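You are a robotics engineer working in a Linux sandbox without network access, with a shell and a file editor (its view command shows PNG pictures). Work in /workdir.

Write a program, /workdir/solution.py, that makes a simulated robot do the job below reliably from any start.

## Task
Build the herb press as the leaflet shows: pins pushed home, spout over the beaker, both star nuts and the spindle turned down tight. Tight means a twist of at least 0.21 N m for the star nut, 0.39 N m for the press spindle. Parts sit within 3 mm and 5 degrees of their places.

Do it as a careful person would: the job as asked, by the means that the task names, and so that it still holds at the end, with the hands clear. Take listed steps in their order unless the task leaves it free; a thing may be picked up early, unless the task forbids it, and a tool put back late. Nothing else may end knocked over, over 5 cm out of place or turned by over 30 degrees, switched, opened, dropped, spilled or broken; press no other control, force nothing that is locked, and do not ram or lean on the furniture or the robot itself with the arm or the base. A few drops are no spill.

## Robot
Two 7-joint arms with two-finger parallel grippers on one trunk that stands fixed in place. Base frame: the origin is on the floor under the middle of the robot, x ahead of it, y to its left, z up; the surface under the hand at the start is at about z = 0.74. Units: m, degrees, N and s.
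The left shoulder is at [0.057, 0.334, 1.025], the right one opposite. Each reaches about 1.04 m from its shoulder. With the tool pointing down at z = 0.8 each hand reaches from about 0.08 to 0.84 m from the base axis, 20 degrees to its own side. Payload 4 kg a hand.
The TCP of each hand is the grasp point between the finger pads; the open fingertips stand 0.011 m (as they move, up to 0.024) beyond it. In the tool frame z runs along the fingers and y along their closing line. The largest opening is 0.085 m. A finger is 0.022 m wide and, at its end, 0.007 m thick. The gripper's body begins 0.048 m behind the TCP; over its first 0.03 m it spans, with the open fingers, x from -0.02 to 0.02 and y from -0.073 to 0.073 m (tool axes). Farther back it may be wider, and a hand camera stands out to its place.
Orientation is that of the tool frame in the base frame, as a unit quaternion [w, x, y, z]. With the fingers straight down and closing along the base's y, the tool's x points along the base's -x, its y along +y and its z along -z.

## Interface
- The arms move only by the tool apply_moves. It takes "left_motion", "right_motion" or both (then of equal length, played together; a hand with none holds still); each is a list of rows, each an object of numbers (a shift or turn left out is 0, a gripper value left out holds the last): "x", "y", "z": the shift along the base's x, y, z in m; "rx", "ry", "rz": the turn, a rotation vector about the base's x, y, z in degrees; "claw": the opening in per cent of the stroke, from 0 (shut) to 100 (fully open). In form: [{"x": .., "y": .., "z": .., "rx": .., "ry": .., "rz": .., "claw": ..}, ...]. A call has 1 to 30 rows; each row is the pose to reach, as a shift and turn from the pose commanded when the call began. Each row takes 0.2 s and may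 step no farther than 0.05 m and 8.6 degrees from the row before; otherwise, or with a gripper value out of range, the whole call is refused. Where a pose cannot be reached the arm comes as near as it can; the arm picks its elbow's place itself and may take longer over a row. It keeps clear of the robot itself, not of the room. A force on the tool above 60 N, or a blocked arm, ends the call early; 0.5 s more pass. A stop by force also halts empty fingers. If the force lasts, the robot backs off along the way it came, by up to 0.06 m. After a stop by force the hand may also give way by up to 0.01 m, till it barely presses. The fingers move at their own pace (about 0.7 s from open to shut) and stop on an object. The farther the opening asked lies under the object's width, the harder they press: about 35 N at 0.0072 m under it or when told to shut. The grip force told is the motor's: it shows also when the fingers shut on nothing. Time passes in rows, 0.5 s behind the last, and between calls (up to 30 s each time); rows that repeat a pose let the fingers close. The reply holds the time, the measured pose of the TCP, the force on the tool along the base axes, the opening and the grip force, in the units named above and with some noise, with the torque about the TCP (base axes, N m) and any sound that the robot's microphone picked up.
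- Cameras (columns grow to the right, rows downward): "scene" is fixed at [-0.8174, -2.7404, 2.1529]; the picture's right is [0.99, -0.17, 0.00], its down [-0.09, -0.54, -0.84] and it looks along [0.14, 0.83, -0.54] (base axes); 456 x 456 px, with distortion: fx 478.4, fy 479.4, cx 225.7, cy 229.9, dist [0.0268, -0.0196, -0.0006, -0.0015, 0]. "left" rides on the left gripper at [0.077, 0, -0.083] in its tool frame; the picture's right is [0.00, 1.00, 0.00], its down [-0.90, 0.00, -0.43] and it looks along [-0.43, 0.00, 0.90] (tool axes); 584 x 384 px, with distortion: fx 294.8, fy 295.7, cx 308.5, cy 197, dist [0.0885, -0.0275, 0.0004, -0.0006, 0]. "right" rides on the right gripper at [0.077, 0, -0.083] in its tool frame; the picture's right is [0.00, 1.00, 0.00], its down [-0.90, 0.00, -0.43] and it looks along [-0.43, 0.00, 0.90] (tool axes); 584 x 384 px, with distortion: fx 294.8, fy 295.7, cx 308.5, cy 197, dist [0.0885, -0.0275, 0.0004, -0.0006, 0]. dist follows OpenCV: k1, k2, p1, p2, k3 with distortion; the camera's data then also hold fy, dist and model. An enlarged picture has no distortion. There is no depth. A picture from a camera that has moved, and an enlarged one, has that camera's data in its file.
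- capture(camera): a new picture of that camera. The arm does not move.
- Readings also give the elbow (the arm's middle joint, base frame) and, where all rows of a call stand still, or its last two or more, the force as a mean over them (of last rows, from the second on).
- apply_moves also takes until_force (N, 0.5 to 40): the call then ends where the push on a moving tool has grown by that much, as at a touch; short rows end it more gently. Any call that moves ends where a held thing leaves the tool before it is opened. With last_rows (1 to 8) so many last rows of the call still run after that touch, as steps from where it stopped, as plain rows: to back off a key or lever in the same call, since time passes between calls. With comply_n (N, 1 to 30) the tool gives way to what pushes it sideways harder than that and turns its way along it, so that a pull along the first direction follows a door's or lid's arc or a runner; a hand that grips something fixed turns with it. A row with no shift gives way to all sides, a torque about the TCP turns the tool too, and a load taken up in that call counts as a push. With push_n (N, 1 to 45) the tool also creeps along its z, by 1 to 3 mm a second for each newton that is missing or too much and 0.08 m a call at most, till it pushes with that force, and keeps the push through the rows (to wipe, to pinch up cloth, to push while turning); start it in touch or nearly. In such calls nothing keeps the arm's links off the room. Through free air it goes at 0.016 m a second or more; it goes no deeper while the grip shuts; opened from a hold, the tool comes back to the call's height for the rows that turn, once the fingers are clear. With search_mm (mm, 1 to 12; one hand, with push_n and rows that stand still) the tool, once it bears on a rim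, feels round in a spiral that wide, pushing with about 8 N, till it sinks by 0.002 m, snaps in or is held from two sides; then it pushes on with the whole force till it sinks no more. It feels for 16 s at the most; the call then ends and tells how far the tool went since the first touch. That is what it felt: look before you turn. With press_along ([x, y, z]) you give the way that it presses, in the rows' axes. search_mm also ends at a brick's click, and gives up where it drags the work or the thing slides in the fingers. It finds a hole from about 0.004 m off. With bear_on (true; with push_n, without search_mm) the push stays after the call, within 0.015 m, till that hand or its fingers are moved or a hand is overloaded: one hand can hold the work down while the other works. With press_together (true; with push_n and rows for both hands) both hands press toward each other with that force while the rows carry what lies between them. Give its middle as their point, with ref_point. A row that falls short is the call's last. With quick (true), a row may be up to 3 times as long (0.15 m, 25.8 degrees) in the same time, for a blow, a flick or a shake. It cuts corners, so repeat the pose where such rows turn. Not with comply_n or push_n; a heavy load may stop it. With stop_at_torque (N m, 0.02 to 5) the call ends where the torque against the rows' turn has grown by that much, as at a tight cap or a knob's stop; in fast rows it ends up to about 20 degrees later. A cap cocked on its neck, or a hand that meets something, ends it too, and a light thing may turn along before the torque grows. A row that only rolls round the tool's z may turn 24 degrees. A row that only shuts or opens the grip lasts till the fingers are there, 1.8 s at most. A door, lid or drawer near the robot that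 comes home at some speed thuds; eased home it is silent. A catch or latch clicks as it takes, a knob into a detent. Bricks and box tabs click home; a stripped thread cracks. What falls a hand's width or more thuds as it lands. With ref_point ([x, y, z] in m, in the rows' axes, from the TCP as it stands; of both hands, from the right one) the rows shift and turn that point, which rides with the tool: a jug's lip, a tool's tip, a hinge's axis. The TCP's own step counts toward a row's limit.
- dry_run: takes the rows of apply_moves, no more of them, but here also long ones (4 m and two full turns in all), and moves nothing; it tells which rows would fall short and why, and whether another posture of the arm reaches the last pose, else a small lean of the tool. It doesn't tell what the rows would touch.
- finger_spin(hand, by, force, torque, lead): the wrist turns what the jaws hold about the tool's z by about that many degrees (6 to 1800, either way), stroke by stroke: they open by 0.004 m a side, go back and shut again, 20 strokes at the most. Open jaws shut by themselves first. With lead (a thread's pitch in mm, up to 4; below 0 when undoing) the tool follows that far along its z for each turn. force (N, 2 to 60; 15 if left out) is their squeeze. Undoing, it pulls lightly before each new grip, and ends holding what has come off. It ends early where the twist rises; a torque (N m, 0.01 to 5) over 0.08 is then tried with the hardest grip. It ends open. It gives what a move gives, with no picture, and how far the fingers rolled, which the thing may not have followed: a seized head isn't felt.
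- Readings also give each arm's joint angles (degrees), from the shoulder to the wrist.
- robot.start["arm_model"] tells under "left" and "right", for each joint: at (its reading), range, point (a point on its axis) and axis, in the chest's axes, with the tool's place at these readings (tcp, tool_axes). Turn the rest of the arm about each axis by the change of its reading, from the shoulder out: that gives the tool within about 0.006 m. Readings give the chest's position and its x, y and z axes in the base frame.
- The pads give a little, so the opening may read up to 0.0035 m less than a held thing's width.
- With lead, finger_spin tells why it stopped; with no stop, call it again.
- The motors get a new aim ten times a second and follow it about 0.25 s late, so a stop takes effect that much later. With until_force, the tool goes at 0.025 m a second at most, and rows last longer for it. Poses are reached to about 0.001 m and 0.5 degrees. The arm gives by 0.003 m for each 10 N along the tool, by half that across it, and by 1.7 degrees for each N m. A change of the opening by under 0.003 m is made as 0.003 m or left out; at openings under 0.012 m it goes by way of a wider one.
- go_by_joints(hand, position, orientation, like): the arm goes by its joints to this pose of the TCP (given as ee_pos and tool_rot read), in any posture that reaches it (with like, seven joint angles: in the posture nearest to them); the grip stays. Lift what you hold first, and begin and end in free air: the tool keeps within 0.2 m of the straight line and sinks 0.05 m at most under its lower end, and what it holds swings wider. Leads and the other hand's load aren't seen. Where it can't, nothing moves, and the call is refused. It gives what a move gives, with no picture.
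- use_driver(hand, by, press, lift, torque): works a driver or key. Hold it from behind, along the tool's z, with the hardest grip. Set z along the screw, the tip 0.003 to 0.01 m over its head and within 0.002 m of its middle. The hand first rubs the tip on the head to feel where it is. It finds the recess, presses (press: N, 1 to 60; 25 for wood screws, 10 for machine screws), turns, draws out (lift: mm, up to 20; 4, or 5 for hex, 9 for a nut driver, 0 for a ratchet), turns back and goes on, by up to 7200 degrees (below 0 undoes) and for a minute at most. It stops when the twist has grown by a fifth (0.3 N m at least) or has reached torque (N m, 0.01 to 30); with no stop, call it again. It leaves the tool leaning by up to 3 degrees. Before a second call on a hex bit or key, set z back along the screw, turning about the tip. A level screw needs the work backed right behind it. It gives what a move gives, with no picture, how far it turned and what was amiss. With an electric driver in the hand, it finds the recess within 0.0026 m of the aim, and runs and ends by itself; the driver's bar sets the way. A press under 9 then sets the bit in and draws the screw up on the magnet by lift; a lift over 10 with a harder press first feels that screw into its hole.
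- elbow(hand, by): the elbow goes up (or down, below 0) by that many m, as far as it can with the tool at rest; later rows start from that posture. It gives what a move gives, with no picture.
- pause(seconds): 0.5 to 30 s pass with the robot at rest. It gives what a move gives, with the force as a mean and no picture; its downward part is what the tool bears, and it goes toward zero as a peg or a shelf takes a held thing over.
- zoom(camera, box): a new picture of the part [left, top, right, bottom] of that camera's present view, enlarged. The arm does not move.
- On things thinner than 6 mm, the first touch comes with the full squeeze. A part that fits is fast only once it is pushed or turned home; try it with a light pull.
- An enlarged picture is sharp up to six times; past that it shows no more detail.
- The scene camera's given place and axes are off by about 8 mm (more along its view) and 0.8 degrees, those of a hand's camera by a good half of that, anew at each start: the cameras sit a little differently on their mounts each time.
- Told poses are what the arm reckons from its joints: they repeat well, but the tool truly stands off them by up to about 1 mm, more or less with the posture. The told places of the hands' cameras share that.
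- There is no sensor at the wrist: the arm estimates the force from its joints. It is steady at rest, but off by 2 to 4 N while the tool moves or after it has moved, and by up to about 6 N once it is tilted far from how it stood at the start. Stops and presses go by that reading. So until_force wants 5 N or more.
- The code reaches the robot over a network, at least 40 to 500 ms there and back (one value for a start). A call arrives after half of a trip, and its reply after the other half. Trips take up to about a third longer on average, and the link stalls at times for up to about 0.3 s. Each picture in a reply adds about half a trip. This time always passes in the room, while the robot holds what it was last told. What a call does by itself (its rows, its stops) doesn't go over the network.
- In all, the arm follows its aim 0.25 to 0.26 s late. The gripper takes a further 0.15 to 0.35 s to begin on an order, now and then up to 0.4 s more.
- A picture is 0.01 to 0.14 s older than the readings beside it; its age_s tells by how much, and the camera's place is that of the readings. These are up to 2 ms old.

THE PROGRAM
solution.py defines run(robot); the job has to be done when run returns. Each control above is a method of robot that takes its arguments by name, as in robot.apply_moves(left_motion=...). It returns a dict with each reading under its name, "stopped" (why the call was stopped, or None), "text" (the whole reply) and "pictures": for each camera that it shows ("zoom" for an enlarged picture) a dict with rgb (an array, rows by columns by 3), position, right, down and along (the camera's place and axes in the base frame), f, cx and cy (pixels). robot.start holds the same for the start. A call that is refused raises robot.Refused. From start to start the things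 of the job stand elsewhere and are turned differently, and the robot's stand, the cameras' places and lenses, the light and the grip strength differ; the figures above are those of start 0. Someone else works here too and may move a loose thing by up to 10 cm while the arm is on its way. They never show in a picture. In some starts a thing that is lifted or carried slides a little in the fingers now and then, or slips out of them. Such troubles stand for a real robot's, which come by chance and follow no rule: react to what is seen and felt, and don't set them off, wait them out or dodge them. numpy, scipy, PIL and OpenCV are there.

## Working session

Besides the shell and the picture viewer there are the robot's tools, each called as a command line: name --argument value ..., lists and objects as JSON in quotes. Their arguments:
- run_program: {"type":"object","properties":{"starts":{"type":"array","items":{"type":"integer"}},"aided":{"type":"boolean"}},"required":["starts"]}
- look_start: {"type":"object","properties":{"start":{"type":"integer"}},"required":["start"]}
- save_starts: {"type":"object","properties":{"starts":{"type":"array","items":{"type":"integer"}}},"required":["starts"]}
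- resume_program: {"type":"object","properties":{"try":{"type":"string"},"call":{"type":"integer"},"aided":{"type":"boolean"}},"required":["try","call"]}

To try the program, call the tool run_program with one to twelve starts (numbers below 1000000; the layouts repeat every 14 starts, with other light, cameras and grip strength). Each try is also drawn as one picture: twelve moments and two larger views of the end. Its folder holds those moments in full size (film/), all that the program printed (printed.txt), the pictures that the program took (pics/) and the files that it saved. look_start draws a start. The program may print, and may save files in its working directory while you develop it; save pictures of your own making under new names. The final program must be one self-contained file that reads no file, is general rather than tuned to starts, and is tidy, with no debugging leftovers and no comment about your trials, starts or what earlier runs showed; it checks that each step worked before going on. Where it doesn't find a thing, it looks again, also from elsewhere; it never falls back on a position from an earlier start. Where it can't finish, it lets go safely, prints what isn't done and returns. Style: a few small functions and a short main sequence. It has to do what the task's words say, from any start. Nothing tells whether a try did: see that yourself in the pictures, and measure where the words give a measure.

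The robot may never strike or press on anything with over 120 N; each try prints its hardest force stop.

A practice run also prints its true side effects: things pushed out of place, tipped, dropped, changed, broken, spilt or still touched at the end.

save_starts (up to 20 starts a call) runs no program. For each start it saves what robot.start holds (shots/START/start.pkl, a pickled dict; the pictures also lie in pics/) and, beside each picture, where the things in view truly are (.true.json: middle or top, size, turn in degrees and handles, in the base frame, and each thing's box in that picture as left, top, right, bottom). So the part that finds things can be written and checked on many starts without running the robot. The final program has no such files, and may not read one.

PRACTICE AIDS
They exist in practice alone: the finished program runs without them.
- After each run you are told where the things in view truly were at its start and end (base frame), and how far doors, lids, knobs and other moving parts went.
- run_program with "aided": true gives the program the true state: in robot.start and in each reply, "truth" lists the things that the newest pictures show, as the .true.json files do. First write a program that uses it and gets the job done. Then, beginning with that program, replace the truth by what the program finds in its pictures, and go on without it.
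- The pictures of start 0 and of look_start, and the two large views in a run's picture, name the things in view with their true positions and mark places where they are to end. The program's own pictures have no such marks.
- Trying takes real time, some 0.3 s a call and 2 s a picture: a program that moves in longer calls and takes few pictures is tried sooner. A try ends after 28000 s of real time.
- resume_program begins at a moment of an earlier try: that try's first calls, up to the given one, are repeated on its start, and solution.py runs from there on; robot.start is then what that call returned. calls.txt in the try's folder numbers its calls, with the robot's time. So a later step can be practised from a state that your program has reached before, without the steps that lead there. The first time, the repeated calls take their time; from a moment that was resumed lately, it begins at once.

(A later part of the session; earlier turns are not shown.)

```bash
cd /workdir && cat src/c_parts.py src/e_arm.py
```

```text
ALONG_X, ALONG_Y = (0, 90, 0), (90, 0, 0)
SIDES = (1, -1)
SHAPES = {
    "base": [Solid((185, 210, 10), (-32.6, 0, 5)), Solid((59.8, 58), (0, 0, 39)),
             Solid((51.3, 0), (-90, 0, 14.3), bore=46.2)]
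    + [solid for s in SIDES for solid in (Solid((33.3, 35.7, 40.3), (0, 80 * s, 30.15)),
                                          Solid((12.9, 20.9, 0), (0, 80 * s, 50.3)),
                                          Solid((8.8, 0), (-16.7, 80 * s, 35), ALONG_X))],
    "leaflet": [Solid((3, 420, 297), (-24, 0, 132.5), (0, 27, 0)), Solid((193, 420, 0), (0, 0, 2)),
                Solid((140, 410, 60), (15, 0, 30), rims=()), Solid((199, 420, 14), (0, 0, 7), rims=(), clear=True)],
    "rest": [Solid((80, 230, 40), (0, 0, 20)), Solid((17.7, 0), (0, -75, 40))],
    "cradle": [Solid((71, 100, 8), (0, 0, 4)), Solid((20, 100, 10.5), (25.5, 0, 13.25))],
    "pan": [Solid((119.2, 22.6), (0, 0, 22.7), bore=113.6), Solid((111, 11.8), (0, 0, 5.9), rims=()),
            Solid((108.5, 0), (0, 0, 13.4)), Solid((7.7, 32), (-74, 0, 14.3), ALONG_X, rims=())]
    + [Solid((5.2, 10, 4.8), apply(yawed(a), (41.4, 0, 14.5)), (0, 0, a)) for a in range(30, 360, 60)],
    "basket": [Solid((75.6, 70), (0, 0, 35), bore=73), Solid((73, 54), (0, 0, 27), rims=())],
    "crossbar": [Solid((34, 200, 16), (0, 0, 8)), Solid((27.5, 0), (0, 0, 16), bore=17.3)]
    + [Solid((9.3, 0), (0, 80 * s, 16)) for s in SIDES],
    "upright": [Solid((12, 20, 154), (0, 0, 77)), Solid((8, 26), (0, 0, 167))]
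    + [Solid((8.6, 0), (6 * s, 0, 25), ALONG_X) for s in SIDES],
    "spindle": [Solid((15.8, 67.2), (0, 0, 33.6)), Solid((25.8, 22), (0, 0, 78.2)),
                Solid((9, 87), (0, 0, 79.3), ALONG_Y, rims=())]
    + [Solid((15.6, 13), (0, 50 * s, 79.3), ALONG_Y, rims=()) for s in SIDES],
    "plate": [Solid((68.6, 5.5), (0, 0, 2.75)), Solid((24, 26), (0, 0, 18.5))],
    "pin": [Solid((17.9, 27), (0, 0, 13.7)), Solid((7.7, 39), (0, 0, -19.5))],
    "beaker": [Solid((42.9, 49), (0, 0, 26), bore=40, rims=(-1,), clear=True),
               Solid((46.3, 2), (0, 0, 51.4), bore=40, rims=(1,), clear=True)],
    "nut": [Solid((33, 12), (0, 0, 14), lobes=1.5), Solid((22, 8), (0, 0, 4)), Solid((8, 0), (0, 0, 20))],
}


def posed(mm, turn=(0, 0, 0)):
    return frame(np.array(mm) / 1000, turn)


def lying(middle, height, turn):
    """The pose of a thing on its side, with the point of its axis that lies so far along at this height."""
    return posed((0, 0, height), turn) @ along_z(-middle)


# The ways in which things rest, if not only on their foot, and the places that the holders have for them.
STANDING = np.eye(4)
LIES = {"spindle": [lying(79.3, 14.4, (0, -85, 0)), STANDING],
        "upright": [lying(90, 6, ALONG_X), yawed(90) @ lying(90, 10, ALONG_Y), STANDING],
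        "crossbar": [yawed(90)],
        "pin": [lying(0, 9, (0, 86, 0))],
        "beaker": [STANDING, lying(25, 21.5, ALONG_X)],
        "basket": [STANDING, lying(35, 37.8, ALONG_X)]}
# What has fallen may rest on something else: at these heights (mm) and slopes (degrees).
PERCHES = [(0, 0), (10, 0), (40, 0), (0, 10), (0, -10), (0, 22), (0, -22)]
SLOTS = {"upright": ("rest", [posed((0, y, 8)) for y in (30, 85, -30, -85)]),
         "pin": ("cradle", [posed((-2, 28 * s, 17.3), (0, -90, 0)) for s in SIDES])}

# Things that look the same however they are turned, and the turns worth trying for those that nearly do.
TURNED = ("beaker", "basket", "plate", "pin")
SPINS = {"pan": range(0, 360, 10), "nut": (0, 20, -20), "spindle": (6, -6)}

# A grip: its point and width, and how far the fingertips go beyond the point (mm); the directions of the closing
# line round an axis and the tool's leans from that axis (degrees); the opening to ask for (mm); a cost; and the turn
# that takes the part's own axis to that axis.
Grip = namedtuple("Grip", "point width depth bearings leans squeeze cost turn",
                  defaults=[(0, 12, 25, 35, 45), 0, 0, (0, 0, 0)])
ROUND, STEEP = range(0, 180, 15), (45, 55, 65, 90, 110)
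GRIPS = {
    "upright": [Grip((0, 0, 130), 12, 16, [90]), Grip((0, 0, 130), 20, 16, [0]),
                Grip((0, 0, 169), 8, 10, ROUND, cost=3), Grip((6, 0, 100), 20, 7.5, [0, 180], STEEP, cost=6),
                Grip((10, 0, 100), 12, 12, [90, 270], STEEP, cost=6)],
    "pin": [Grip((0, 0, 19), 18, 4, ROUND, (90, 80, 75, 70, 65))],
    "beaker": [Grip((0, 0, 33), 42.8, 13, ROUND, squeeze=38.5), Grip((0, 0, 28), 42.8, 9, ROUND, STEEP, 38.5, 6)],
    "pan": [Grip((0, 58, 27), 4, 9, range(0, 360, 15))],
    "basket": [Grip((0, 0, 56), 75.6, 11, ROUND, squeeze=72), Grip((0, 0, 42), 75.6, 7, ROUND, STEEP, 72, 6)],
    "plate": [Grip((0, 0, 20), 24, 11, ROUND)],
    "crossbar": [Grip((off, 0, 9), 34, 6.5, [90, 270], cost=off / 10) for off in (0, 30, 60)],
    "nut": [Grip((0, 0, 14), 28.8, 10, [30, 90, 150])],
    "spindle": [Grip((0, 0, 39), 16, 4.5, [*ROUND, 5, 10, 170, 175], (35, 45, 55, 85, 100, 115)),
                Grip((0, 0, 79), 25.8, 10, [90])]
    + [Grip((50 * s, 79.3, 0), 15.6, 6, [90], cost=6, turn=ALONG_X) for s in SIDES],
}

# A step of the leaflet: the part, its seat on the base, the turns about the seat's axis that it may have, the height
# over the seat from which it goes in (mm), the earlier steps whose parts carry it, and the length of its thread (mm).
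Step = namedtuple("Step", "kind seat spins entry hosts thread", defaults=[(), 0])
ANY = tuple(range(0, 360, 15))
STEPS = [Step("upright", posed((0, 80, 10)), (0, 180), 46), Step("upright", posed((0, -80, 10)), (0, 180), 46),
         Step("pin", posed((-16.65, 80, 35), (0, -90, 0)), ANY, 45),
         Step("pin", posed((-16.65, -80, 35), (0, -90, 0)), ANY, 45),
         Step("beaker", posed((-90, 0, 10)), ANY, 11), Step("pan", along_z(60), (0,), 16),
         Step("basket", along_z(72), ANY, 14, [5]), Step("plate", along_z(126), ANY, 22, [6]),
         Step("crossbar", along_z(164), (0, 180), 32, [0, 1]),
         Step("nut", posed((0, 80, 187)), ANY, 9, [0], 7), Step("nut", posed((0, -80, 187)), ANY, 9, [1], 7),
         Step("spindle", along_z(170.3), ANY, 16, [8], 12)]
NEEDED = Counter(["base", "leaflet", "rest", "cradle"] + [step.kind for step in STEPS])

# How a threaded part is turned: the thread's pitch, the height at which the fingers meet the part and how far they go
# beyond, their opening on the way back and on the stroke, and their lift between strokes (mm); the tool's yaw on the
# part, the period of that, the stroke and its idle first part (degrees); the twist to stop at and to end with (N m).
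Drive = namedtuple("Drive", "pitch height depth opening squeeze lift phase period stroke slack stop twist")
DRIVES = {"nut": Drive(1.25, 14, 6, 42, 0, 0, 30, 60, 120, 0, 0.4, 0.45),
          "spindle": Drive(2, 79, 13, 50, 50, 38, 60, 180, 207, 27, 0.5, 0.65)}


def fingertip(opening):
    """How far the fingertips stand beyond the TCP at this opening, both in mm."""
    return np.sqrt(57.1 ** 2 - (opening / 2 - 5.7) ** 2) - 33.1


@lru_cache(None)
def gripper(opening):
    """The solids of a hand in the tool frame, the eight of the fingers first."""
    half, tip = opening / 2, fingertip(opening)
    paired = [(-11, 11, half, half + 7, tip - 37.5, tip), (-11, 11, half + 7, half + 13, tip - 37.5, tip - 6),
              (-19.5, 19.5, half - 2, half + 19, tip - 60, tip - 38), (-14, 14, half + 19, half + 33, tip - 60, tip - 45),
              (-19.5, 19.5, half - 2, 52 + half / 2, -50, tip - 58), (-20, 20, 0, 62 + half / 4, -90, -47)]
    spans = [(x0, x1, s * y0, s * y1, z0, z1) for x0, x1, y0, y1, z0, z1 in paired for s in SIDES]
    spans += [(64, 97, -15, 15, -116, -84), (37, 70, -15, 15, -125, -95), (-54, -30, -18, 18, -120, -83),
              (34, 79, -47, 47, -166, -134)]
    boxes = [Solid(np.abs(np.diff(span)[::2]), np.reshape(span, (3, 2)).mean(axis=1)) for span in spans]
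    return boxes + [Solid((78, 270), (0, 0, -225))]


UPPER_ARM, FOREARM, HAND = 0.421, 0.3144, 0.3095


class Failed(Exception):
    """Something did not work; the message says what."""


def between(start, goal, step, turn=8):
    """States on the straight way to the goal, no more than a step and a turn apart."""
    way = goal - start
    count = max(1, np.linalg.norm(way[:3]) / step, (np.linalg.norm(way[3:5]) + abs(way[5])) / turn)
    return list(np.linspace(start, goal, int(np.ceil(count)) + 1)[1:])


class Arm:
    """An arm with its hand and camera. Its state is the pose commanded, its pose the one measured."""

    def __init__(self, robot, name, side):
        self.robot, self.name, self.side = robot, name, side
        self.shoulder, self.middle = np.array([0.06, 0.33 * side, 1.025]), 0.0
        self.camera = camera = robot.start["pictures"][name]
        self.load = self.grasp = self.empty = self.origin = None
        self.tried = []
        self.note(robot.start)
        self.state = tool_state(self.pose, side * (180 - self.joints[4] - self.joints[6]))
        lens = np.c_[camera["right"], camera["down"], camera["along"]]
        self.mount = inverse(self.pose) @ frame(camera["position"], turn_of(lens))

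    def note(self, reply):
        w, x, y, z = reply[self.name + "_tool_rot"]
        self.pose = frame(reply[self.name + "_ee_pos"], Rotation.from_quat([x, y, z, w]).as_rotvec(degrees=True))
        self.opening, self.joints = reply[self.name + "_gripper_width"] * 1000, reply[self.name + "_joint angles"]
        self.force, self.moment = np.array(reply[self.name + "_force"]), np.array(reply[self.name + "_moment"])
        self.hand = Thing("hand", self.pose, gripper(round(self.opening)))
        if self.load:
            self.load.pose = self.pose @ inverse(self.grasp)

    def posture(self, poses):
        """For tool poses: the seven joint angles with the elbow up and a little out, and the place of the elbow."""
        reach = poses[..., :3, 3] - HAND * poses[..., :3, 2] - self.shoulder
        length, outward = np.linalg.norm(reach, axis=-1, keepdims=True), unit(np.cross(UP, reach))
        along = np.clip((length ** 2 + UPPER_ARM ** 2 - FOREARM ** 2) / (2 * length), -UPPER_ARM, UPPER_ARM)
        swing = np.radians(np.interp(length, (0.3, 0.5), (45, 25)))
        aside = np.cos(swing) * np.cross(unit(reach), outward) + np.sin(swing) * self.side * outward
        elbow = along * unit(reach) + np.sqrt(UPPER_ARM ** 2 - along ** 2) * aside
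        links = unit(np.array([0 * reach + UP, elbow, reach - elbow, poses[..., :3, 2]]))
        hinges = np.array([0 * reach + [0, 1, 0], *unit(np.cross(links[:-1], links[1:])), -poses[..., :3, 1]])
        joints = np.zeros((7, *reach.shape[:-1]))
        joints[::2] = self.side * np.arctan2(dot(np.cross(hinges[:-1], hinges[1:]), links), dot(hinges[:-1], hinges[1:]))
        joints[1::2] = np.arccos(np.clip(dot(links[:-1], links[1:]), -1, 1))
        joints[0] *= -1
        return np.degrees(joints), self.shoulder + elbow

    def strain(self, poses, slack=0):
        """How hard tool poses are for the arm; infinite where they are out of reach."""
        (_, _, _, fold, twist, bend, roll), elbow = self.posture(poses)
        across = self.side * (self.middle - poses[..., 1, 3] + 0.15 * poses[..., 1, 2])
        excess = np.array([(fold - 110) / 34, (70 - fold) / 47, (np.abs(twist) - 60) / 55, (40 - bend) / 22, (bend - 90) / 18,
                           (np.abs(roll) - 110) / 55, (across - 0.05) / 0.1, (np.abs(elbow[..., 1]) - 0.54) / 0.06])
        return np.where(excess.max(axis=0) < 1 + slack, 2 * (np.maximum(excess, 0) ** 2).sum(axis=0), np.inf)

    def state_for(self, pose):
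        """The state of a pose, with the yaw that the wrist rolls to."""
        joints = self.posture(pose)[0]
        return tool_state(pose, bearing_of(pose[:3, 3] - self.shoulder) + self.side * (170 - joints[4] - joints[6]))

    def rows(self, states, **more):
        start = tool_pose(self.state)
        changes = [np.r_[s[:3] - self.state[:3], turn_of(tool_pose(s) @ inverse(start))] for s in states]
        return {self.name + "_motion": [dict(zip(("x", "y", "z", "rx", "ry", "rz"), c.tolist()), **more) for c in changes]}

    def go(self, *goals, step=0.04, turn=8, opening=None, **options):
        """Move straight through these states. Returns why the move was stopped, if it was."""
        states = [s for a, b in zip((self.state, *goals), goals) for s in between(a, b, step, turn)]
        claw = {} if opening is None else {"claw": float(np.clip(opening / 0.852, 0, 100))}
        for first in range(0, len(states), 20):
            batch = states[first:first + 20]
            reply = self.robot.apply_moves(**self.rows(batch, **claw), **options)
            self.note(reply)
            self.state = tool_state(self.pose, (self.state[5] + batch[-1][5]) / 2)
            if self.load and self.opening < self.empty:
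                kind, self.load = self.load.kind, None
                raise Failed(f"the {kind} has slipped out of the fingers")
            if "out of reach" in reply["text"]:
                raise Failed(f"the {self.name} arm does not reach")
            if reply["stopped"]:
                return reply["stopped"]
            if "push_n" not in options:
                self.state = batch[-1] + (self.state - batch[-1]) / 4
        return None

    def travel(self, *goals, **options):
        """Move through free air."""
        stopped = self.go(*goals, **options)
        if stopped and "left the tool" in stopped and not self.load:
            stopped = self.go(goals[-1], **options)
        if stopped:
            raise Failed(f"the {self.name} arm was stopped: {stopped}")

    def feel(self, pose, step=0.002, force=7):
        """Move slowly to a pose near by. Returns whether something was touched on the way."""
        return bool(self.go(tool_state(pose, self.state[5]), step=step, turn=4, until_force=force))

    def press(self, way, force, **options):
        self.go(*[self.state] * 8, push_n=force, press_along=way.tolist(), **options)

    def grip(self, opening):
        self.go(*[self.state] * 4, opening=opening)

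    def hold(self, part, squeeze):
        self.load, self.origin, self.grasp = part, part.pose, inverse(part.pose) @ self.pose
        self.empty = min(squeeze + 3, (squeeze + self.opening) / 2)

    def settle_elbow(self, most=360):
        """Bring the arm back to its posture with the tool where it is, unless a joint would have to go too far."""
        joints = self.posture(self.pose)[0]
        x, y, z, w = Rotation.from_matrix(tool_pose(self.state)[:3, :3]).as_quat().tolist()
        if 16 < np.abs(joints - self.joints).max() < most:
            with suppress(self.robot.Refused):
                self.note(self.robot.go_by_joints(hand=self.name, position=self.state[:3].tolist(),
                                                  orientation=[w, x, y, z], like=joints.tolist()))
                self.state = self.state_for(self.pose)

    def cruise(self, goal, opening=None):
        """Move through open air in stages, between which the elbow is kept in its place."""
        for state in between(self.state, goal, 0.3, 55):
            self.travel(state, step=0.03, opening=opening)
            self.settle_elbow(60)

    def look(self, point=None, span=None, screens=()):
        """A picture that spans so many metres round the point, or the whole view."""
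        self.note(self.robot.pause(seconds=0.5))
        size = np.array(self.camera["rgb"].shape[1::-1])
        low, high = np.zeros(2), size
        if point is not None:
            x, y, depth = apply(inverse(self.pose @ self.mount), point)
            scale = self.camera["f"] / max(depth, 0.02)
            half = size / 2 * np.clip(span * scale / size[1], 1 / 6, 1)
            middle = np.clip([self.camera["cx"] + x * scale, self.camera["cy"] + y * scale], half, size - half)
            low, high = middle - half, middle + half
        reply = self.robot.zoom(camera=self.name, box=[round(v) for v in (*low, *high)])
        return Picture(reply["pictures"]["zoom"], self, [self.hand, *screens])

    def facing(self, point, distance, roll, lean, bearing=None, aside=15):
        """The state from which the camera sees the point that many degrees off the tool's axis."""
        own = bearing_of(point - self.shoulder)
        bearing = np.radians(own if bearing is None else bearing)
        state = np.r_[0, 0, 0, lean * np.sin(bearing), -lean * np.cos(bearing), own + self.side * roll]
        sight = self.mount[:3, 3] + distance * frame(turn=(0, -aside, 0))[:3, 2]
        return np.r_[point - apply(tool_pose(state), sight), state[3:]]
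```

```bash
cd /workdir && cat src/g_plan.py src/i_turn.py
```

```text
Plan = namedtuple("Plan", "cost arm part grip grasp target")
BACK_OFF, LIFT, HOVER, GAP = 70, 45, 12, 12
NO_LOAD = np.zeros((0, 3))
PULLS = ((0, 0), (0.06, 0), (0.12, 0), (0.2, 0), (0, 0.08), (0.06, 0.15), (-0.08, 0))


@lru_cache(None)
def hand_skin(opening):
    """Points on the fingers, and on the rest of the hand."""
    solids = gripper(round(min(opening, 85)))
    return np.vstack([s.skin(0.005) for s in solids[:8]]), np.vstack([s.skin(0.009) for s in solids[8:]])


def room(pose, opening, things, load=NO_LOAD):
    """How far a hand at this pose, with its load, stays from the things; its body wants 3 mm more."""
    fingers, body = (apply(pose, points) for points in hand_skin(opening))
    tips = np.vstack([fingers, apply(pose, load)])
    if min(tips[:, 2].min(), body[:, 2].min() - 0.003) < TABLE + 0.0012:
        return -1
    low, high = np.minimum(tips.min(axis=0), body.min(axis=0)) - 0.02, np.maximum(tips.max(axis=0), body.max(axis=0)) + 0.02
    near = [t for t in things if np.linalg.norm(t.centre - np.clip(t.centre, low, high)) < t.radius]
    return min([0.017] + [min(t.distance(tips), t.distance(body) - 0.003) for t in near])


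@lru_cache(None)
def grasps(kind, skews):
    """The ways to hold a part: each grip with the tool's pose on the part, and a cost for holding it less deep."""
    ways = [(grip, frame(turn=grip.turn) @ yawed(bearing) @ posed(grip.point, (skew, lean, 0)) @ yawed(flip) @ DOWN
             @ along_z(grip.depth - less - fingertip(grip.width)), grip.cost + 0.2 * less + abs(skew))
            for grip in GRIPS[kind] for bearing, flip, less, skew in product(grip.bearings, (0, 180), (0, 2, 4), skews)
            for lean in sorted({s * lean for s in SIDES for lean in grip.leans}) if less < grip.depth]
    grips, poses, costs = zip(*ways)
    return grips, np.array(poses), np.array(costs)


def effort(arm, poses, grasp_poses, raised):
    """The cost of each grasp on a part at each pose, if the hand must also get away from there, with and without it."""
    at = poses[:, None] @ grasp_poses
    tilt, costs = 180 - tilt_of(at), np.full(at.shape[:2], np.inf)
    i, j = np.nonzero(tilt < 67)
    strains = [arm.strain(p) for p in (at[i, j], raised[i] @ grasp_poses[j], at[i, j] @ along_z(-BACK_OFF))]
    costs[i, j] = np.max(strains, axis=0) + (tilt[i, j] / 20) ** 2
    return costs


def repeats(arm, poses):
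    """How often the arm has already tried to grip at about each of these tool poses."""
    return sum((np.abs(poses - tried) * [1, 1, 1, 15]).max(axis=(1, 2)) < 0.35 for tried in arm.tried)


def choose(arms, part, targets, entry, things, skews=(0,)):
    """The easiest way to take the part and bring it to one of the target poses, or None."""
    grips, poses, costs = grasps(part.kind, skews)
    targets, others, known = np.reshape(targets, (-1, 4, 4)), [t for t in things if t is not part], {}

    def crowding(pose, grasp, width, lifted):
        key = (np.round(pose @ grasp, 3) + 0.0).tobytes(), width
        if key not in known:
            around = [*others, Thing(part.kind, pose)]
            checks = [(pose @ grasp @ along_z(-back), width + GAP, around) for back in (0, 20, 45)]
            least = np.inf
            for check in checks + [(pose @ grasp, width, others), (lifted @ grasp, width, others)]:
                least = min(least, room(*check)) if least > 0.001 else 0
            known[key] = 3 * max(0, 1 - least / 0.008) if least > 0.001 else np.inf
        return known[key]

    def feasible():
        """Plans without a collision at either end, the cheapest first."""
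        waiting = []
        for index in np.argsort(totals, axis=None)[:np.isfinite(totals).sum()]:
            a, t, g = np.unravel_index(index, totals.shape)
            while waiting and waiting[0].cost <= totals[a, t, g]:
                yield waiting.pop(0)
            total = totals[a, t, g] + crowding(part.pose, poses[g], grips[g].width, lifted)
            if total < np.inf:
                total += crowding(targets[t], poses[g], grips[g].width, entries[t])
            if total < np.inf:
                insort(waiting, Plan(total, arms[a], part, grips[g], poses[g], targets[t]), key=lambda plan: plan.cost)
        yield from waiting

    def has_route(plan):
        ends = [plan.arm.state_for(pose @ plan.grasp) for pose in (lifted, plan.target @ along_z(entry))]
        load = apply(inverse(part.pose @ plan.grasp), part.skin())
        return route(plan.arm, *ends, plan.grip.width, others, load) is not None

    lifted, entries = along_z(LIFT) @ part.pose, targets @ along_z(entry)
    totals = np.array([costs + effort(arm, part.pose[None], poses, lifted[None]) + effort(arm, targets, poses, entries)
                       + 4 * repeats(arm, part.pose @ poses) for arm in arms])
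    return next(filter(has_route, islice(feasible(), 25)), None)


def route(arm, start, goal, opening, things, load):
    """Two states by way of which the hand gets to the goal clear of the things, even if its load sags, or None."""
    known = {}

    def gap(state):
        return room(tool_pose(state), opening, things, load)

    def free(a, b, margin):
        key = a.tobytes(), b.tobytes()
        if key not in known:
            states = between(a, b, 0.015)
            known[key] = (np.isfinite(arm.strain(np.array([tool_pose(s) for s in states]), 0.06)).all()
                          and all(gap(s) > margin for s in states[::4] + states))
        return known[key]

    def via(state, height, pull):
        return np.r_[state[0] - pull[0], state[1] + arm.side * pull[1], max(state[2], height), state[3:]]

    leaving, arriving = (min(gap(state) - 0.0025, 0.015) for state in (start, goal))
    heights = np.arange(max(0 if len(load) else 0.92, min(start[2], goal[2])), 1.15, 0.03)
    ways = [np.array([start, via(start, height, out), via(goal, height, back), goal])
            for height, out, back in product(heights, PULLS, PULLS)]
    ways.sort(key=lambda way: np.linalg.norm(np.diff(way[:, :3], axis=0), axis=1).sum())
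    sag = np.r_[0.02 * UP, 0, 0, 0] * bool(len(load))
    return next((way[1:3] for way in ways if free(*way[2:], arriving) and free(*way[:2], leaving)
                 and free(*way[1:3], 0.015) and free(*way[1:3] - sag, 0.004)), None)


def free_spots(part, things, base):
    """Poses beside the base at which the part, lying as it does, has room all round."""
    skin, others = part.skin(0.012), [thing for thing in things if thing is not part]
    to_origin = frame(part.centre * [-1, -1, 0])
    moves = [yawed(yaw, base.place * [1, 1, 0] + [x, y, 0]) @ to_origin
             for x, y, yaw in product(np.arange(-0.19, 0.1, 0.05), np.arange(-0.48, 0.5, 0.06), range(0, 360, 30))]
    return np.array([move @ part.pose for move in moves if all(t.distance(apply(move, skin), 0.03) > 0.025 for t in others)])


def choose_detour(arm, part, targets, entry, scene, later):
    """A plan that lays the part down where it can be taken well when things stand as they will later, or None."""
    _, poses, costs = grasps(part.kind, (0,))
    spots, others = free_spots(part, scene.things + later, scene.base), [thing for thing in later if thing is not part]
    totals = (effort(arm, spots, poses, along_z(LIFT) @ spots) + costs
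              + effort(arm, targets, poses, targets @ along_z(entry)).min(axis=0)).min(axis=1)
    good = (spot for spot in spots[np.argsort(totals)[:30]] if choose([arm], Thing(part.kind, spot), targets, entry, others))
    return choose([arm], part, list(islice(good, 8)), 0, scene.things, (0, 5, -5, 10, -10, 15, -15))


def cheapest(plans):
    return min(filter(None, plans), key=lambda plan: plan.cost, default=None)


class Turning:
    """A hand that turns a nut or the spindle down, stroke by stroke, leaning no more than its reach asks."""

    def __init__(self, arm, part, lean):
        self.arm, self.part, self.lean, self.drive = arm, part, lean, DRIVES[part.kind]
        self.heading = bearing_of(part.place - arm.shoulder)
        self.end = self.heading + (150 if self.drive.lift else 180) * arm.side - self.drive.stroke / 2

    def pose(self, yaw, lift=0):
        """The tool's pose at this yaw; where the fingers grip the part, their lean goes round with it."""
        drive, heading = self.drive, self.heading if self.drive.lift else yaw - 180
        return (yawed(heading, self.part.place + (drive.height + lift) / 1000 * UP) @ frame(turn=(0, -self.lean, 0))
                @ yawed(yaw - heading) @ DOWN @ along_z(drive.depth - fingertip(drive.squeeze or 29)))

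    def states(self, first, last, step=8, lift=0):
        yaws = np.linspace(first, last, int(abs(last - first) / step) + 2)
        return [tool_state(self.pose(yaw, lift), yaw) for yaw in yaws]

    def cost(self):
        poses = [self.pose(self.end + turn, lift) for turn in range(0, self.drive.stroke, 15) for lift in (0, 40)]
        return self.arm.strain(np.array(poses)).max() + (self.lean / 12) ** 2

    def start(self):
        latest = self.end + self.drive.stroke + 5
        return latest - (latest - yaw_of(self.part.pose) - self.drive.phase) % self.drive.period

    def wring(self):
        """Turn on in small steps. Returns whether the twist grows as at a tight thread."""
        arm, opening, before = self.arm, self.arm.opening, 0
        for _ in range(20):
            yaw = arm.state[5] - 0.8
            arm.go(*[tool_state(self.pose(yaw), yaw)] * 3)
            wedged = arm.opening > opening + 1.5 and not self.drive.lift
            if min(arm.moment[2], max(before, arm.moment[2] - 0.25)) > self.drive.twist or wedged:
                return True
            before = arm.moment[2]
        return False

    def stroke(self, floor):
        """One stroke, slow near the floor of the thread. Returns whether the part is tight."""
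        arm, part, drive, tight = self.arm, self.part, self.drive, False
        if not drive.lift:
            arm.grip(drive.squeeze)
        while not tight and (yaw := arm.state[5]) > self.end + 2:
            step = 2 if part.place[2] < floor + 0.002 else 7
            states = self.states(yaw, max(yaw - 18 * step, self.end), step)[1:]
            if arm.go(*states, turn=8.5, stop_at_torque=drive.stop) or arm.moment[2] > drive.stop:
                tight = self.wring()
            part.pose = frame(-drive.pitch / 1000 * UP * (yaw - arm.state[5]) / 360) @ part.pose
        part.pose = yawed(arm.state[5] + drive.slack - drive.phase, np.r_[part.place[:2], max(part.place[2], floor)])
        return tight

    def free(self):
        """Take the fingers off the part."""
        yaw = self.arm.state[5] + (self.drive.slack or 3)
        self.arm.travel(*self.states(self.arm.state[5], yaw)[1:])
        self.arm.grip(self.drive.opening)
        self.arm.travel(tool_state(self.pose(yaw, self.drive.lift), yaw), step=0.012)

    def engage(self):
        """Roll back for a new stroke and set the fingers on the part."""
        self.arm.travel(*self.states(self.arm.state[5], self.start(), 7, self.drive.lift)[1:])
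        if self.arm.feel(self.pose(self.start()), 0.005, 10):
            raise Failed(f"the fingers do not get round the {self.part.kind}")


def tighten(job, step):
    scene, part = job.scene, job.scene.built[-1]
    turning = min((Turning(arm, part, lean) for arm in job.arms for lean in (0, 6, 12, 18, 25)), key=Turning.cost)
    arm, drive = turning.arm, turning.drive
    job.park(job.other(arm))
    job.bring(arm, tool_state(turning.pose(turning.start(), 40), turning.start()), drive.opening)
    job.observe(arm, part, (1, 1, 1, 1, 1, 5))
    floor = scene.seat(step)[2, 3] - step.thread / 1000
    for _ in range(int((step.thread / drive.pitch + 3) * 360 / (drive.stroke - drive.slack))):
        turning.engage()
        tight = turning.stroke(floor)
        scene.seats[part] = inverse(scene.base.pose) @ part.pose
        turning.free()
        if tight:
            break
    arm.travel(tool_state(turning.pose(arm.state[5], 40), arm.state[5]), step=0.01)
    job.observe(arm, part, (1, 1, 4, 1, 1, 5))
    scene.seats[part] = inverse(scene.base.pose) @ part.pose
    if not tight or part.place[2] > floor + 0.002:
        raise Failed(f"the {part.kind} is not turned down tight")


def persist(job, action, *arguments):
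    """Try an action; after trouble, clear the hands, look over the table again and try anew. Returns whether it worked."""
    for attempt, shift in enumerate((0, 0.02, -0.02, 0.04, 0, -0.04, 0.02)):
        try:
            if attempt or not job.calibrated:
                job.take_stock(shift)
            action(job, *arguments)
            return True
        except (Failed, job.arms[0].robot.Refused) as trouble:
            print(f"Trouble: {trouble}.")
            job.clear()
    return False


def run(robot):
    job = Job(robot)
    persist(job, Job.prepare)
    for number, step in enumerate(STEPS):
        if not (persist(job, Job.mount, step) and (not step.thread or persist(job, tighten, step))):
            print("Not done:", ", ".join(left.kind for left in STEPS[number:]))
            break
    else:
        print("The press is built; the nuts and the spindle are tight.")
    for arm in job.arms:
        with suppress(Failed):
            job.park(arm)
```

```bash
cd /workdir && cat src/h_job.py
```

```text
class Job:
    """The two arms at work: one takes and fits a part while the other watches the press from the side."""

    def __init__(self, robot):
        self.arms, self.scene = [Arm(robot, "left", 1), Arm(robot, "right", -1)], Scene()
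        self.calibrated = False

    def other(self, arm):
        return self.arms[arm is self.arms[0]]

    def approach(self, arm, goal, opening=None):
        """Take the hand, with what it holds, by a free way to where it can go straight to the goal."""
        things = [*self.scene.without(arm.load), self.other(arm).hand]
        load = apply(inverse(arm.pose), arm.load.skin()) if arm.load else NO_LOAD
        way = route(arm, arm.state, goal, round(max(arm.opening, opening or 0)), things, load)
        if way is None:
            raise Failed(f"there is no free way for the {arm.name} hand")
        arm.travel(way[0], step=0.012)
        arm.cruise(way[1], opening)

    def bring(self, arm, goal, opening):
        self.approach(arm, goal, opening)
        arm.travel(goal, step=0.012)

    def carry(self, arm, pose):
        """Bring the load to a pose; the way is planned anew when it has slid in the fingers or touched something."""
        for _ in range(4):
            self.approach(arm, arm.state_for(pose @ arm.grasp))
            if not (self.follow(arm) or arm.feel(pose @ arm.grasp, 0.005, 12)):
                return
        raise Failed(f"the {arm.load.kind} cannot be brought to its place")

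    def park(self, arm):
        """Bring the hand to the side of the press, out of the other's way and with the press in view."""
        point = self.scene.base.place + 0.11 * UP
        goal = arm.facing(point, 0.47, 290 - arm.side * bearing_of(point - arm.shoulder), 25, -70 * arm.side, 35)
        if np.abs(goal - arm.state)[:3].max() > 0.015:
            self.bring(arm, goal, 85)
            arm.settle_elbow()

    def retire(self, arm):
        """Bring the hand high up on its own side; if no way is known, it first goes straight up as far as it can."""
        home = np.array([0.45, 0.42 * arm.side, 1.1, 0, 0, 180 * arm.side])
        try:
            self.bring(arm, home, 85)
        except Failed:
            with suppress(Failed):
                arm.travel(np.r_[arm.state[:2], 1.1, arm.state[3:]], step=0.012)
            arm.cruise(home, 85)
        arm.settle_elbow()

    def survey(self, shift):
        """Go over the table with both cameras and find the base. Returns the pictures."""
        pictures = []
        for arm in sorted(self.arms, key=lambda arm: arm.side * arm.state[1], reverse=True):
            self.retire(arm)
        for arm in self.arms:
            for x, y in ((0.47, 0.1), (0.68, 0.1), (0.68, 0.42), (0.47, 0.4)):
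                arm.cruise(np.array([x - shift, arm.side * (y + shift), 1.1, 0, -25, 180 * arm.side]))
                pictures.append(arm.look(screens=[self.other(arm).hand]))
        self.scene.base.pose = Levels(pictures, 0.005).likely_poses("base", STANDING)[0]
        if self.scene.fit_press(pictures, [], reach=0.01)[self.scene.base] < SEEN / 2:
            raise Failed("the base is not seen")
        for arm in self.arms:
            arm.middle = self.scene.base.place[1]
        return pictures

    def calibrate(self, pictures):
        """Learn how the cameras sit on the hands, from views of the base with the hands turned this way and that."""
        point = self.scene.base.place + [-0.03, 0, 0.02]
        for arm in self.arms:
            home, views = arm.state, []
            for roll, lean in ((70, 25), (180, 35), (180, 15), (280, 25)):
                arm.cruise(arm.facing(point, 0.36, roll, lean))
                views.append(arm.look(point, 0.28, [self.other(arm).hand]))
            arm.cruise(home)
            views += [picture for picture in pictures if picture.arm is arm]
            for reach in (0.012, 0.004, 0.002):
                share = self.scene.fit_press(views, [Play(views, (5, 5, 5, 0.7, 0.7, 0.7))], reach=reach)[self.scene.base]
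            if share < SEEN:
                raise Failed("the base is not seen")
            arm.mount = inverse(views[0].tool) @ views[0].pose
        self.calibrated = True

    def take_stock(self, shift):
        """Find out afresh where everything is, from viewpoints shifted by so much."""
        pictures = self.survey(shift)
        if not self.calibrated:
            self.calibrate(pictures)
        self.scene.search(pictures)

    def confirm(self, arm, part):
        """Look at a loose part and bring its pose up to date."""
        picture = arm.look(part.centre, min(np.ptp(part.skin(), axis=0).max() + 0.06, 0.2), [self.other(arm).hand])
        if self.scene.locate(part, [picture]) < SEEN:
            raise Failed(f"the {part.kind} is not where it was")

    def follow(self, arm):
        """Look how the load sits in the fingers. Returns whether it has slid."""
        part, watcher = arm.load, self.other(arm)
        pictures = [arm.look(screens=[watcher.hand]), watcher.look(part.centre, 2 * part.radius + 0.08, [arm.hand])]
        slid = self.scene.track(part, arm.pose, pictures)
        arm.grasp = inverse(part.pose) @ arm.pose
        return slid

    def observe(self, arm, part, spread, axes=None):
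        """Look at the part and the press with both cameras; the part may be off by the spread."""
        point, watcher = part.place + 0.01 * UP, self.other(arm)
        own, side = arm.look(point, 0.17, [watcher.hand]), watcher.look(point, 0.2, [arm.hand])
        plays = [Play([part], spread, axes), Play([side], (1, 1, 1, 0.15, 0.15, 0.15)),
                 Play([own, part] if arm.load else [own], (0.6, 0.6, 0.6, 0.12, 0.12, 0.12), arm.pose)]
        shares = self.scene.fit_press([own, side], plays, [part] * (part not in self.scene.seats), 0.004)
        if arm.load and shares[part] < LIKELY and self.follow(arm):
            return self.observe(arm, part, spread, axes)
        if min(shares[part], max(shares[thing] for thing in self.scene.seats)) < SEEN - 0.1:
            raise Failed(f"the {part.kind} or the press is not where it should be")
        error = own.tool @ arm.mount @ inverse(own.pose)
        for thing in shares:
            thing.pose = error @ thing.pose
        if arm.load:
            arm.grasp = inverse(part.pose) @ arm.pose

    def take(self, plan, lift=LIFT / 1000 * UP):
        arm, part, grip = plan.arm, plan.part, plan.grip
        arm.tried.append(part.pose @ plan.grasp)
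        self.scene.handled = part
        self.park(self.other(arm))
        self.bring(arm, arm.state_for(part.pose @ plan.grasp @ along_z(-BACK_OFF)), grip.width + GAP)
        for back in (30, 0):
            self.confirm(arm, part)
            if arm.feel(part.pose @ plan.grasp @ along_z(-back), 0.004, 10):
                raise Failed(f"the hand met something on its way to the {part.kind}")
        arm.grip(grip.squeeze)
        if not -3.5 < arm.opening - grip.width < 4.5:
            raise Failed(f"the fingers missed the {part.kind}")
        self.confirm(arm, part)
        arm.hold(part, grip.squeeze)
        for _ in range(4):
            stuck = arm.feel(frame(lift) @ arm.origin @ arm.grasp, 0.005, 15)
            if not (self.follow(arm) or stuck):
                return
        raise Failed(f"the {part.kind} does not come free")

    def let_go(self, arm):
        arm.load = None
        arm.grip(arm.opening + GAP)
        arm.feel(arm.pose @ along_z(-20), 0.005, 12)
        arm.travel(tool_state(arm.pose @ along_z(20 - BACK_OFF), arm.state[5]), step=0.01)

    def lay_down(self, arm, target):
        self.carry(arm, along_z(LIFT) @ target)
        arm.feel(along_z(-4) @ target @ arm.grasp)
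        if arm.load.place[2] > target[2, 3] + 0.02:
            arm.press(-UP, 8, search_mm=3)
        self.let_go(arm)

    def align(self, arm, step, spin, height):
        """Bring the load to this height in front of its seat, by sight. Returns the seat."""
        for _ in range(4):
            self.observe(arm, arm.load, (3, 0.3, 3, 0.5, 5, 0.5), arm.pose)
            target = self.scene.seat(step) @ spin
            miss = inverse(target @ along_z(height)) @ arm.load.pose
            arm.feel(target @ along_z(height) @ arm.grasp, 0.004, 12)
            if np.linalg.norm(miss[:3, 3] * [1, 1, 0.3]) < 0.0015 and tilt_of(miss) < 1.2:
                break
        return target

    def insert(self, arm, step, target):
        """Feel the load into its seat. Returns whether it got there."""
        def height():
            return apply(inverse(target), arm.load.place)[2] * 1000

        doubt = max(3, step.entry / 5)
        arm.feel(target @ along_z(-doubt - 1) @ arm.grasp)
        if height() > (35 if step.kind == "pin" else doubt):
            arm.press(-target[:3, 2], 8, search_mm=3)
        before = 36
        while step.kind == "pin" and height() < before - 1:
            before = height()
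            arm.press(-target[:3, 2], 16)
        return abs(height()) < doubt

    def relocate(self, part, step, later):
        """Lay a part down anew, so that it can be taken for its step when things stand as they will later."""
        plan = cheapest(choose_detour(arm, part, *self.scene.task(step), self.scene, later) for arm in self.arms)
        if plan:
            self.take(plan)
            self.lay_down(plan.arm, plan.target)
            self.confirm(plan.arm, part)

    def prepare(self):
        """Go through the steps in thought, and move now what could not be taken once the press has risen."""
        later = list(self.scene.things)
        if missing := NEEDED - Counter(thing.kind for thing in later):
            raise Failed("not seen: " + ", ".join(missing))
        for step in STEPS:
            parts = [part for part in self.scene.of_kind(step.kind) if part in later]
            plan = cheapest(choose(self.arms, part, *self.scene.task(step), later) for part in parts)
            if not plan and step.kind not in SLOTS:
                self.relocate(parts[0], step, later)
            later[later.index(plan.part if plan else parts[0])] = Thing(step.kind, self.scene.seat(step))

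    def plan(self, step):
        """The best way to bring a part for this step to its seat; a part that lies badly is laid down anew first."""
        parts = [part for part in self.scene.of_kind(step.kind) if part not in self.scene.seats]
        if not parts:
            raise Failed(f"no loose {step.kind} is seen")
        for last_try in (False, True):
            if plan := cheapest(choose(self.arms, part, *self.scene.task(step), self.scene.things) for part in parts):
                return plan
            if not last_try:
                self.relocate(parts[0], step, self.scene.things)
        raise Failed(f"no hand can take the {step.kind} as it lies")

    def mount(self, step):
        """Take the part for a step, put it into its seat and see that it sits there."""
        plan = self.plan(step)
        arm, part, spin = plan.arm, plan.part, inverse(self.scene.seat(step)) @ plan.target
        off = apply(inverse(plan.target), part.place)
        if np.hypot(*off[:2]) < 0.012 and -0.02 < off[2] < step.entry / 1000:
            self.take(plan, plan.target[:3, 2] * (step.entry / 1000 - off[2]))
        else:
            self.take(plan)
        self.carry(arm, plan.target @ along_z(step.entry + HOVER))
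        for height in step.entry + HOVER + np.array([0, 8, -6, 4]):
            target = self.align(arm, step, spin, height)
            if self.insert(arm, step, target):
                break
            arm.feel(target @ along_z(step.entry + HOVER) @ arm.grasp, 0.004, 15)
        else:
            raise Failed(f"the {step.kind} does not go into its seat")
        self.let_go(arm)
        self.observe(arm, part, (2, 2, 2, 2, 2, 5))
        miss = inverse(self.scene.seat(step)) @ part.pose
        if np.linalg.norm(miss[:3, 3]) > 0.003 or tilt_of(miss) > 5:
            raise Failed(f"the {step.kind} does not sit in its seat")
        self.scene.seats[part] = inverse(self.scene.base.pose) @ part.pose
        self.scene.built.append(part)

    def clear(self):
        """After trouble: put back what a hand holds, open the fingers and draw the hands back."""
        for arm in self.arms:
            with suppress(Failed):
                if arm.load:
                    self.lay_down(arm, arm.origin)
            with suppress(Failed):
                if arm.load:
                    arm.feel(frame((TABLE - arm.load.skin()[:, 2].min()) * UP) @ arm.pose, 0.004)
                if arm.load or room(arm.pose, round(arm.opening), self.scene.things) < 0.01:
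                    self.let_go(arm)
```

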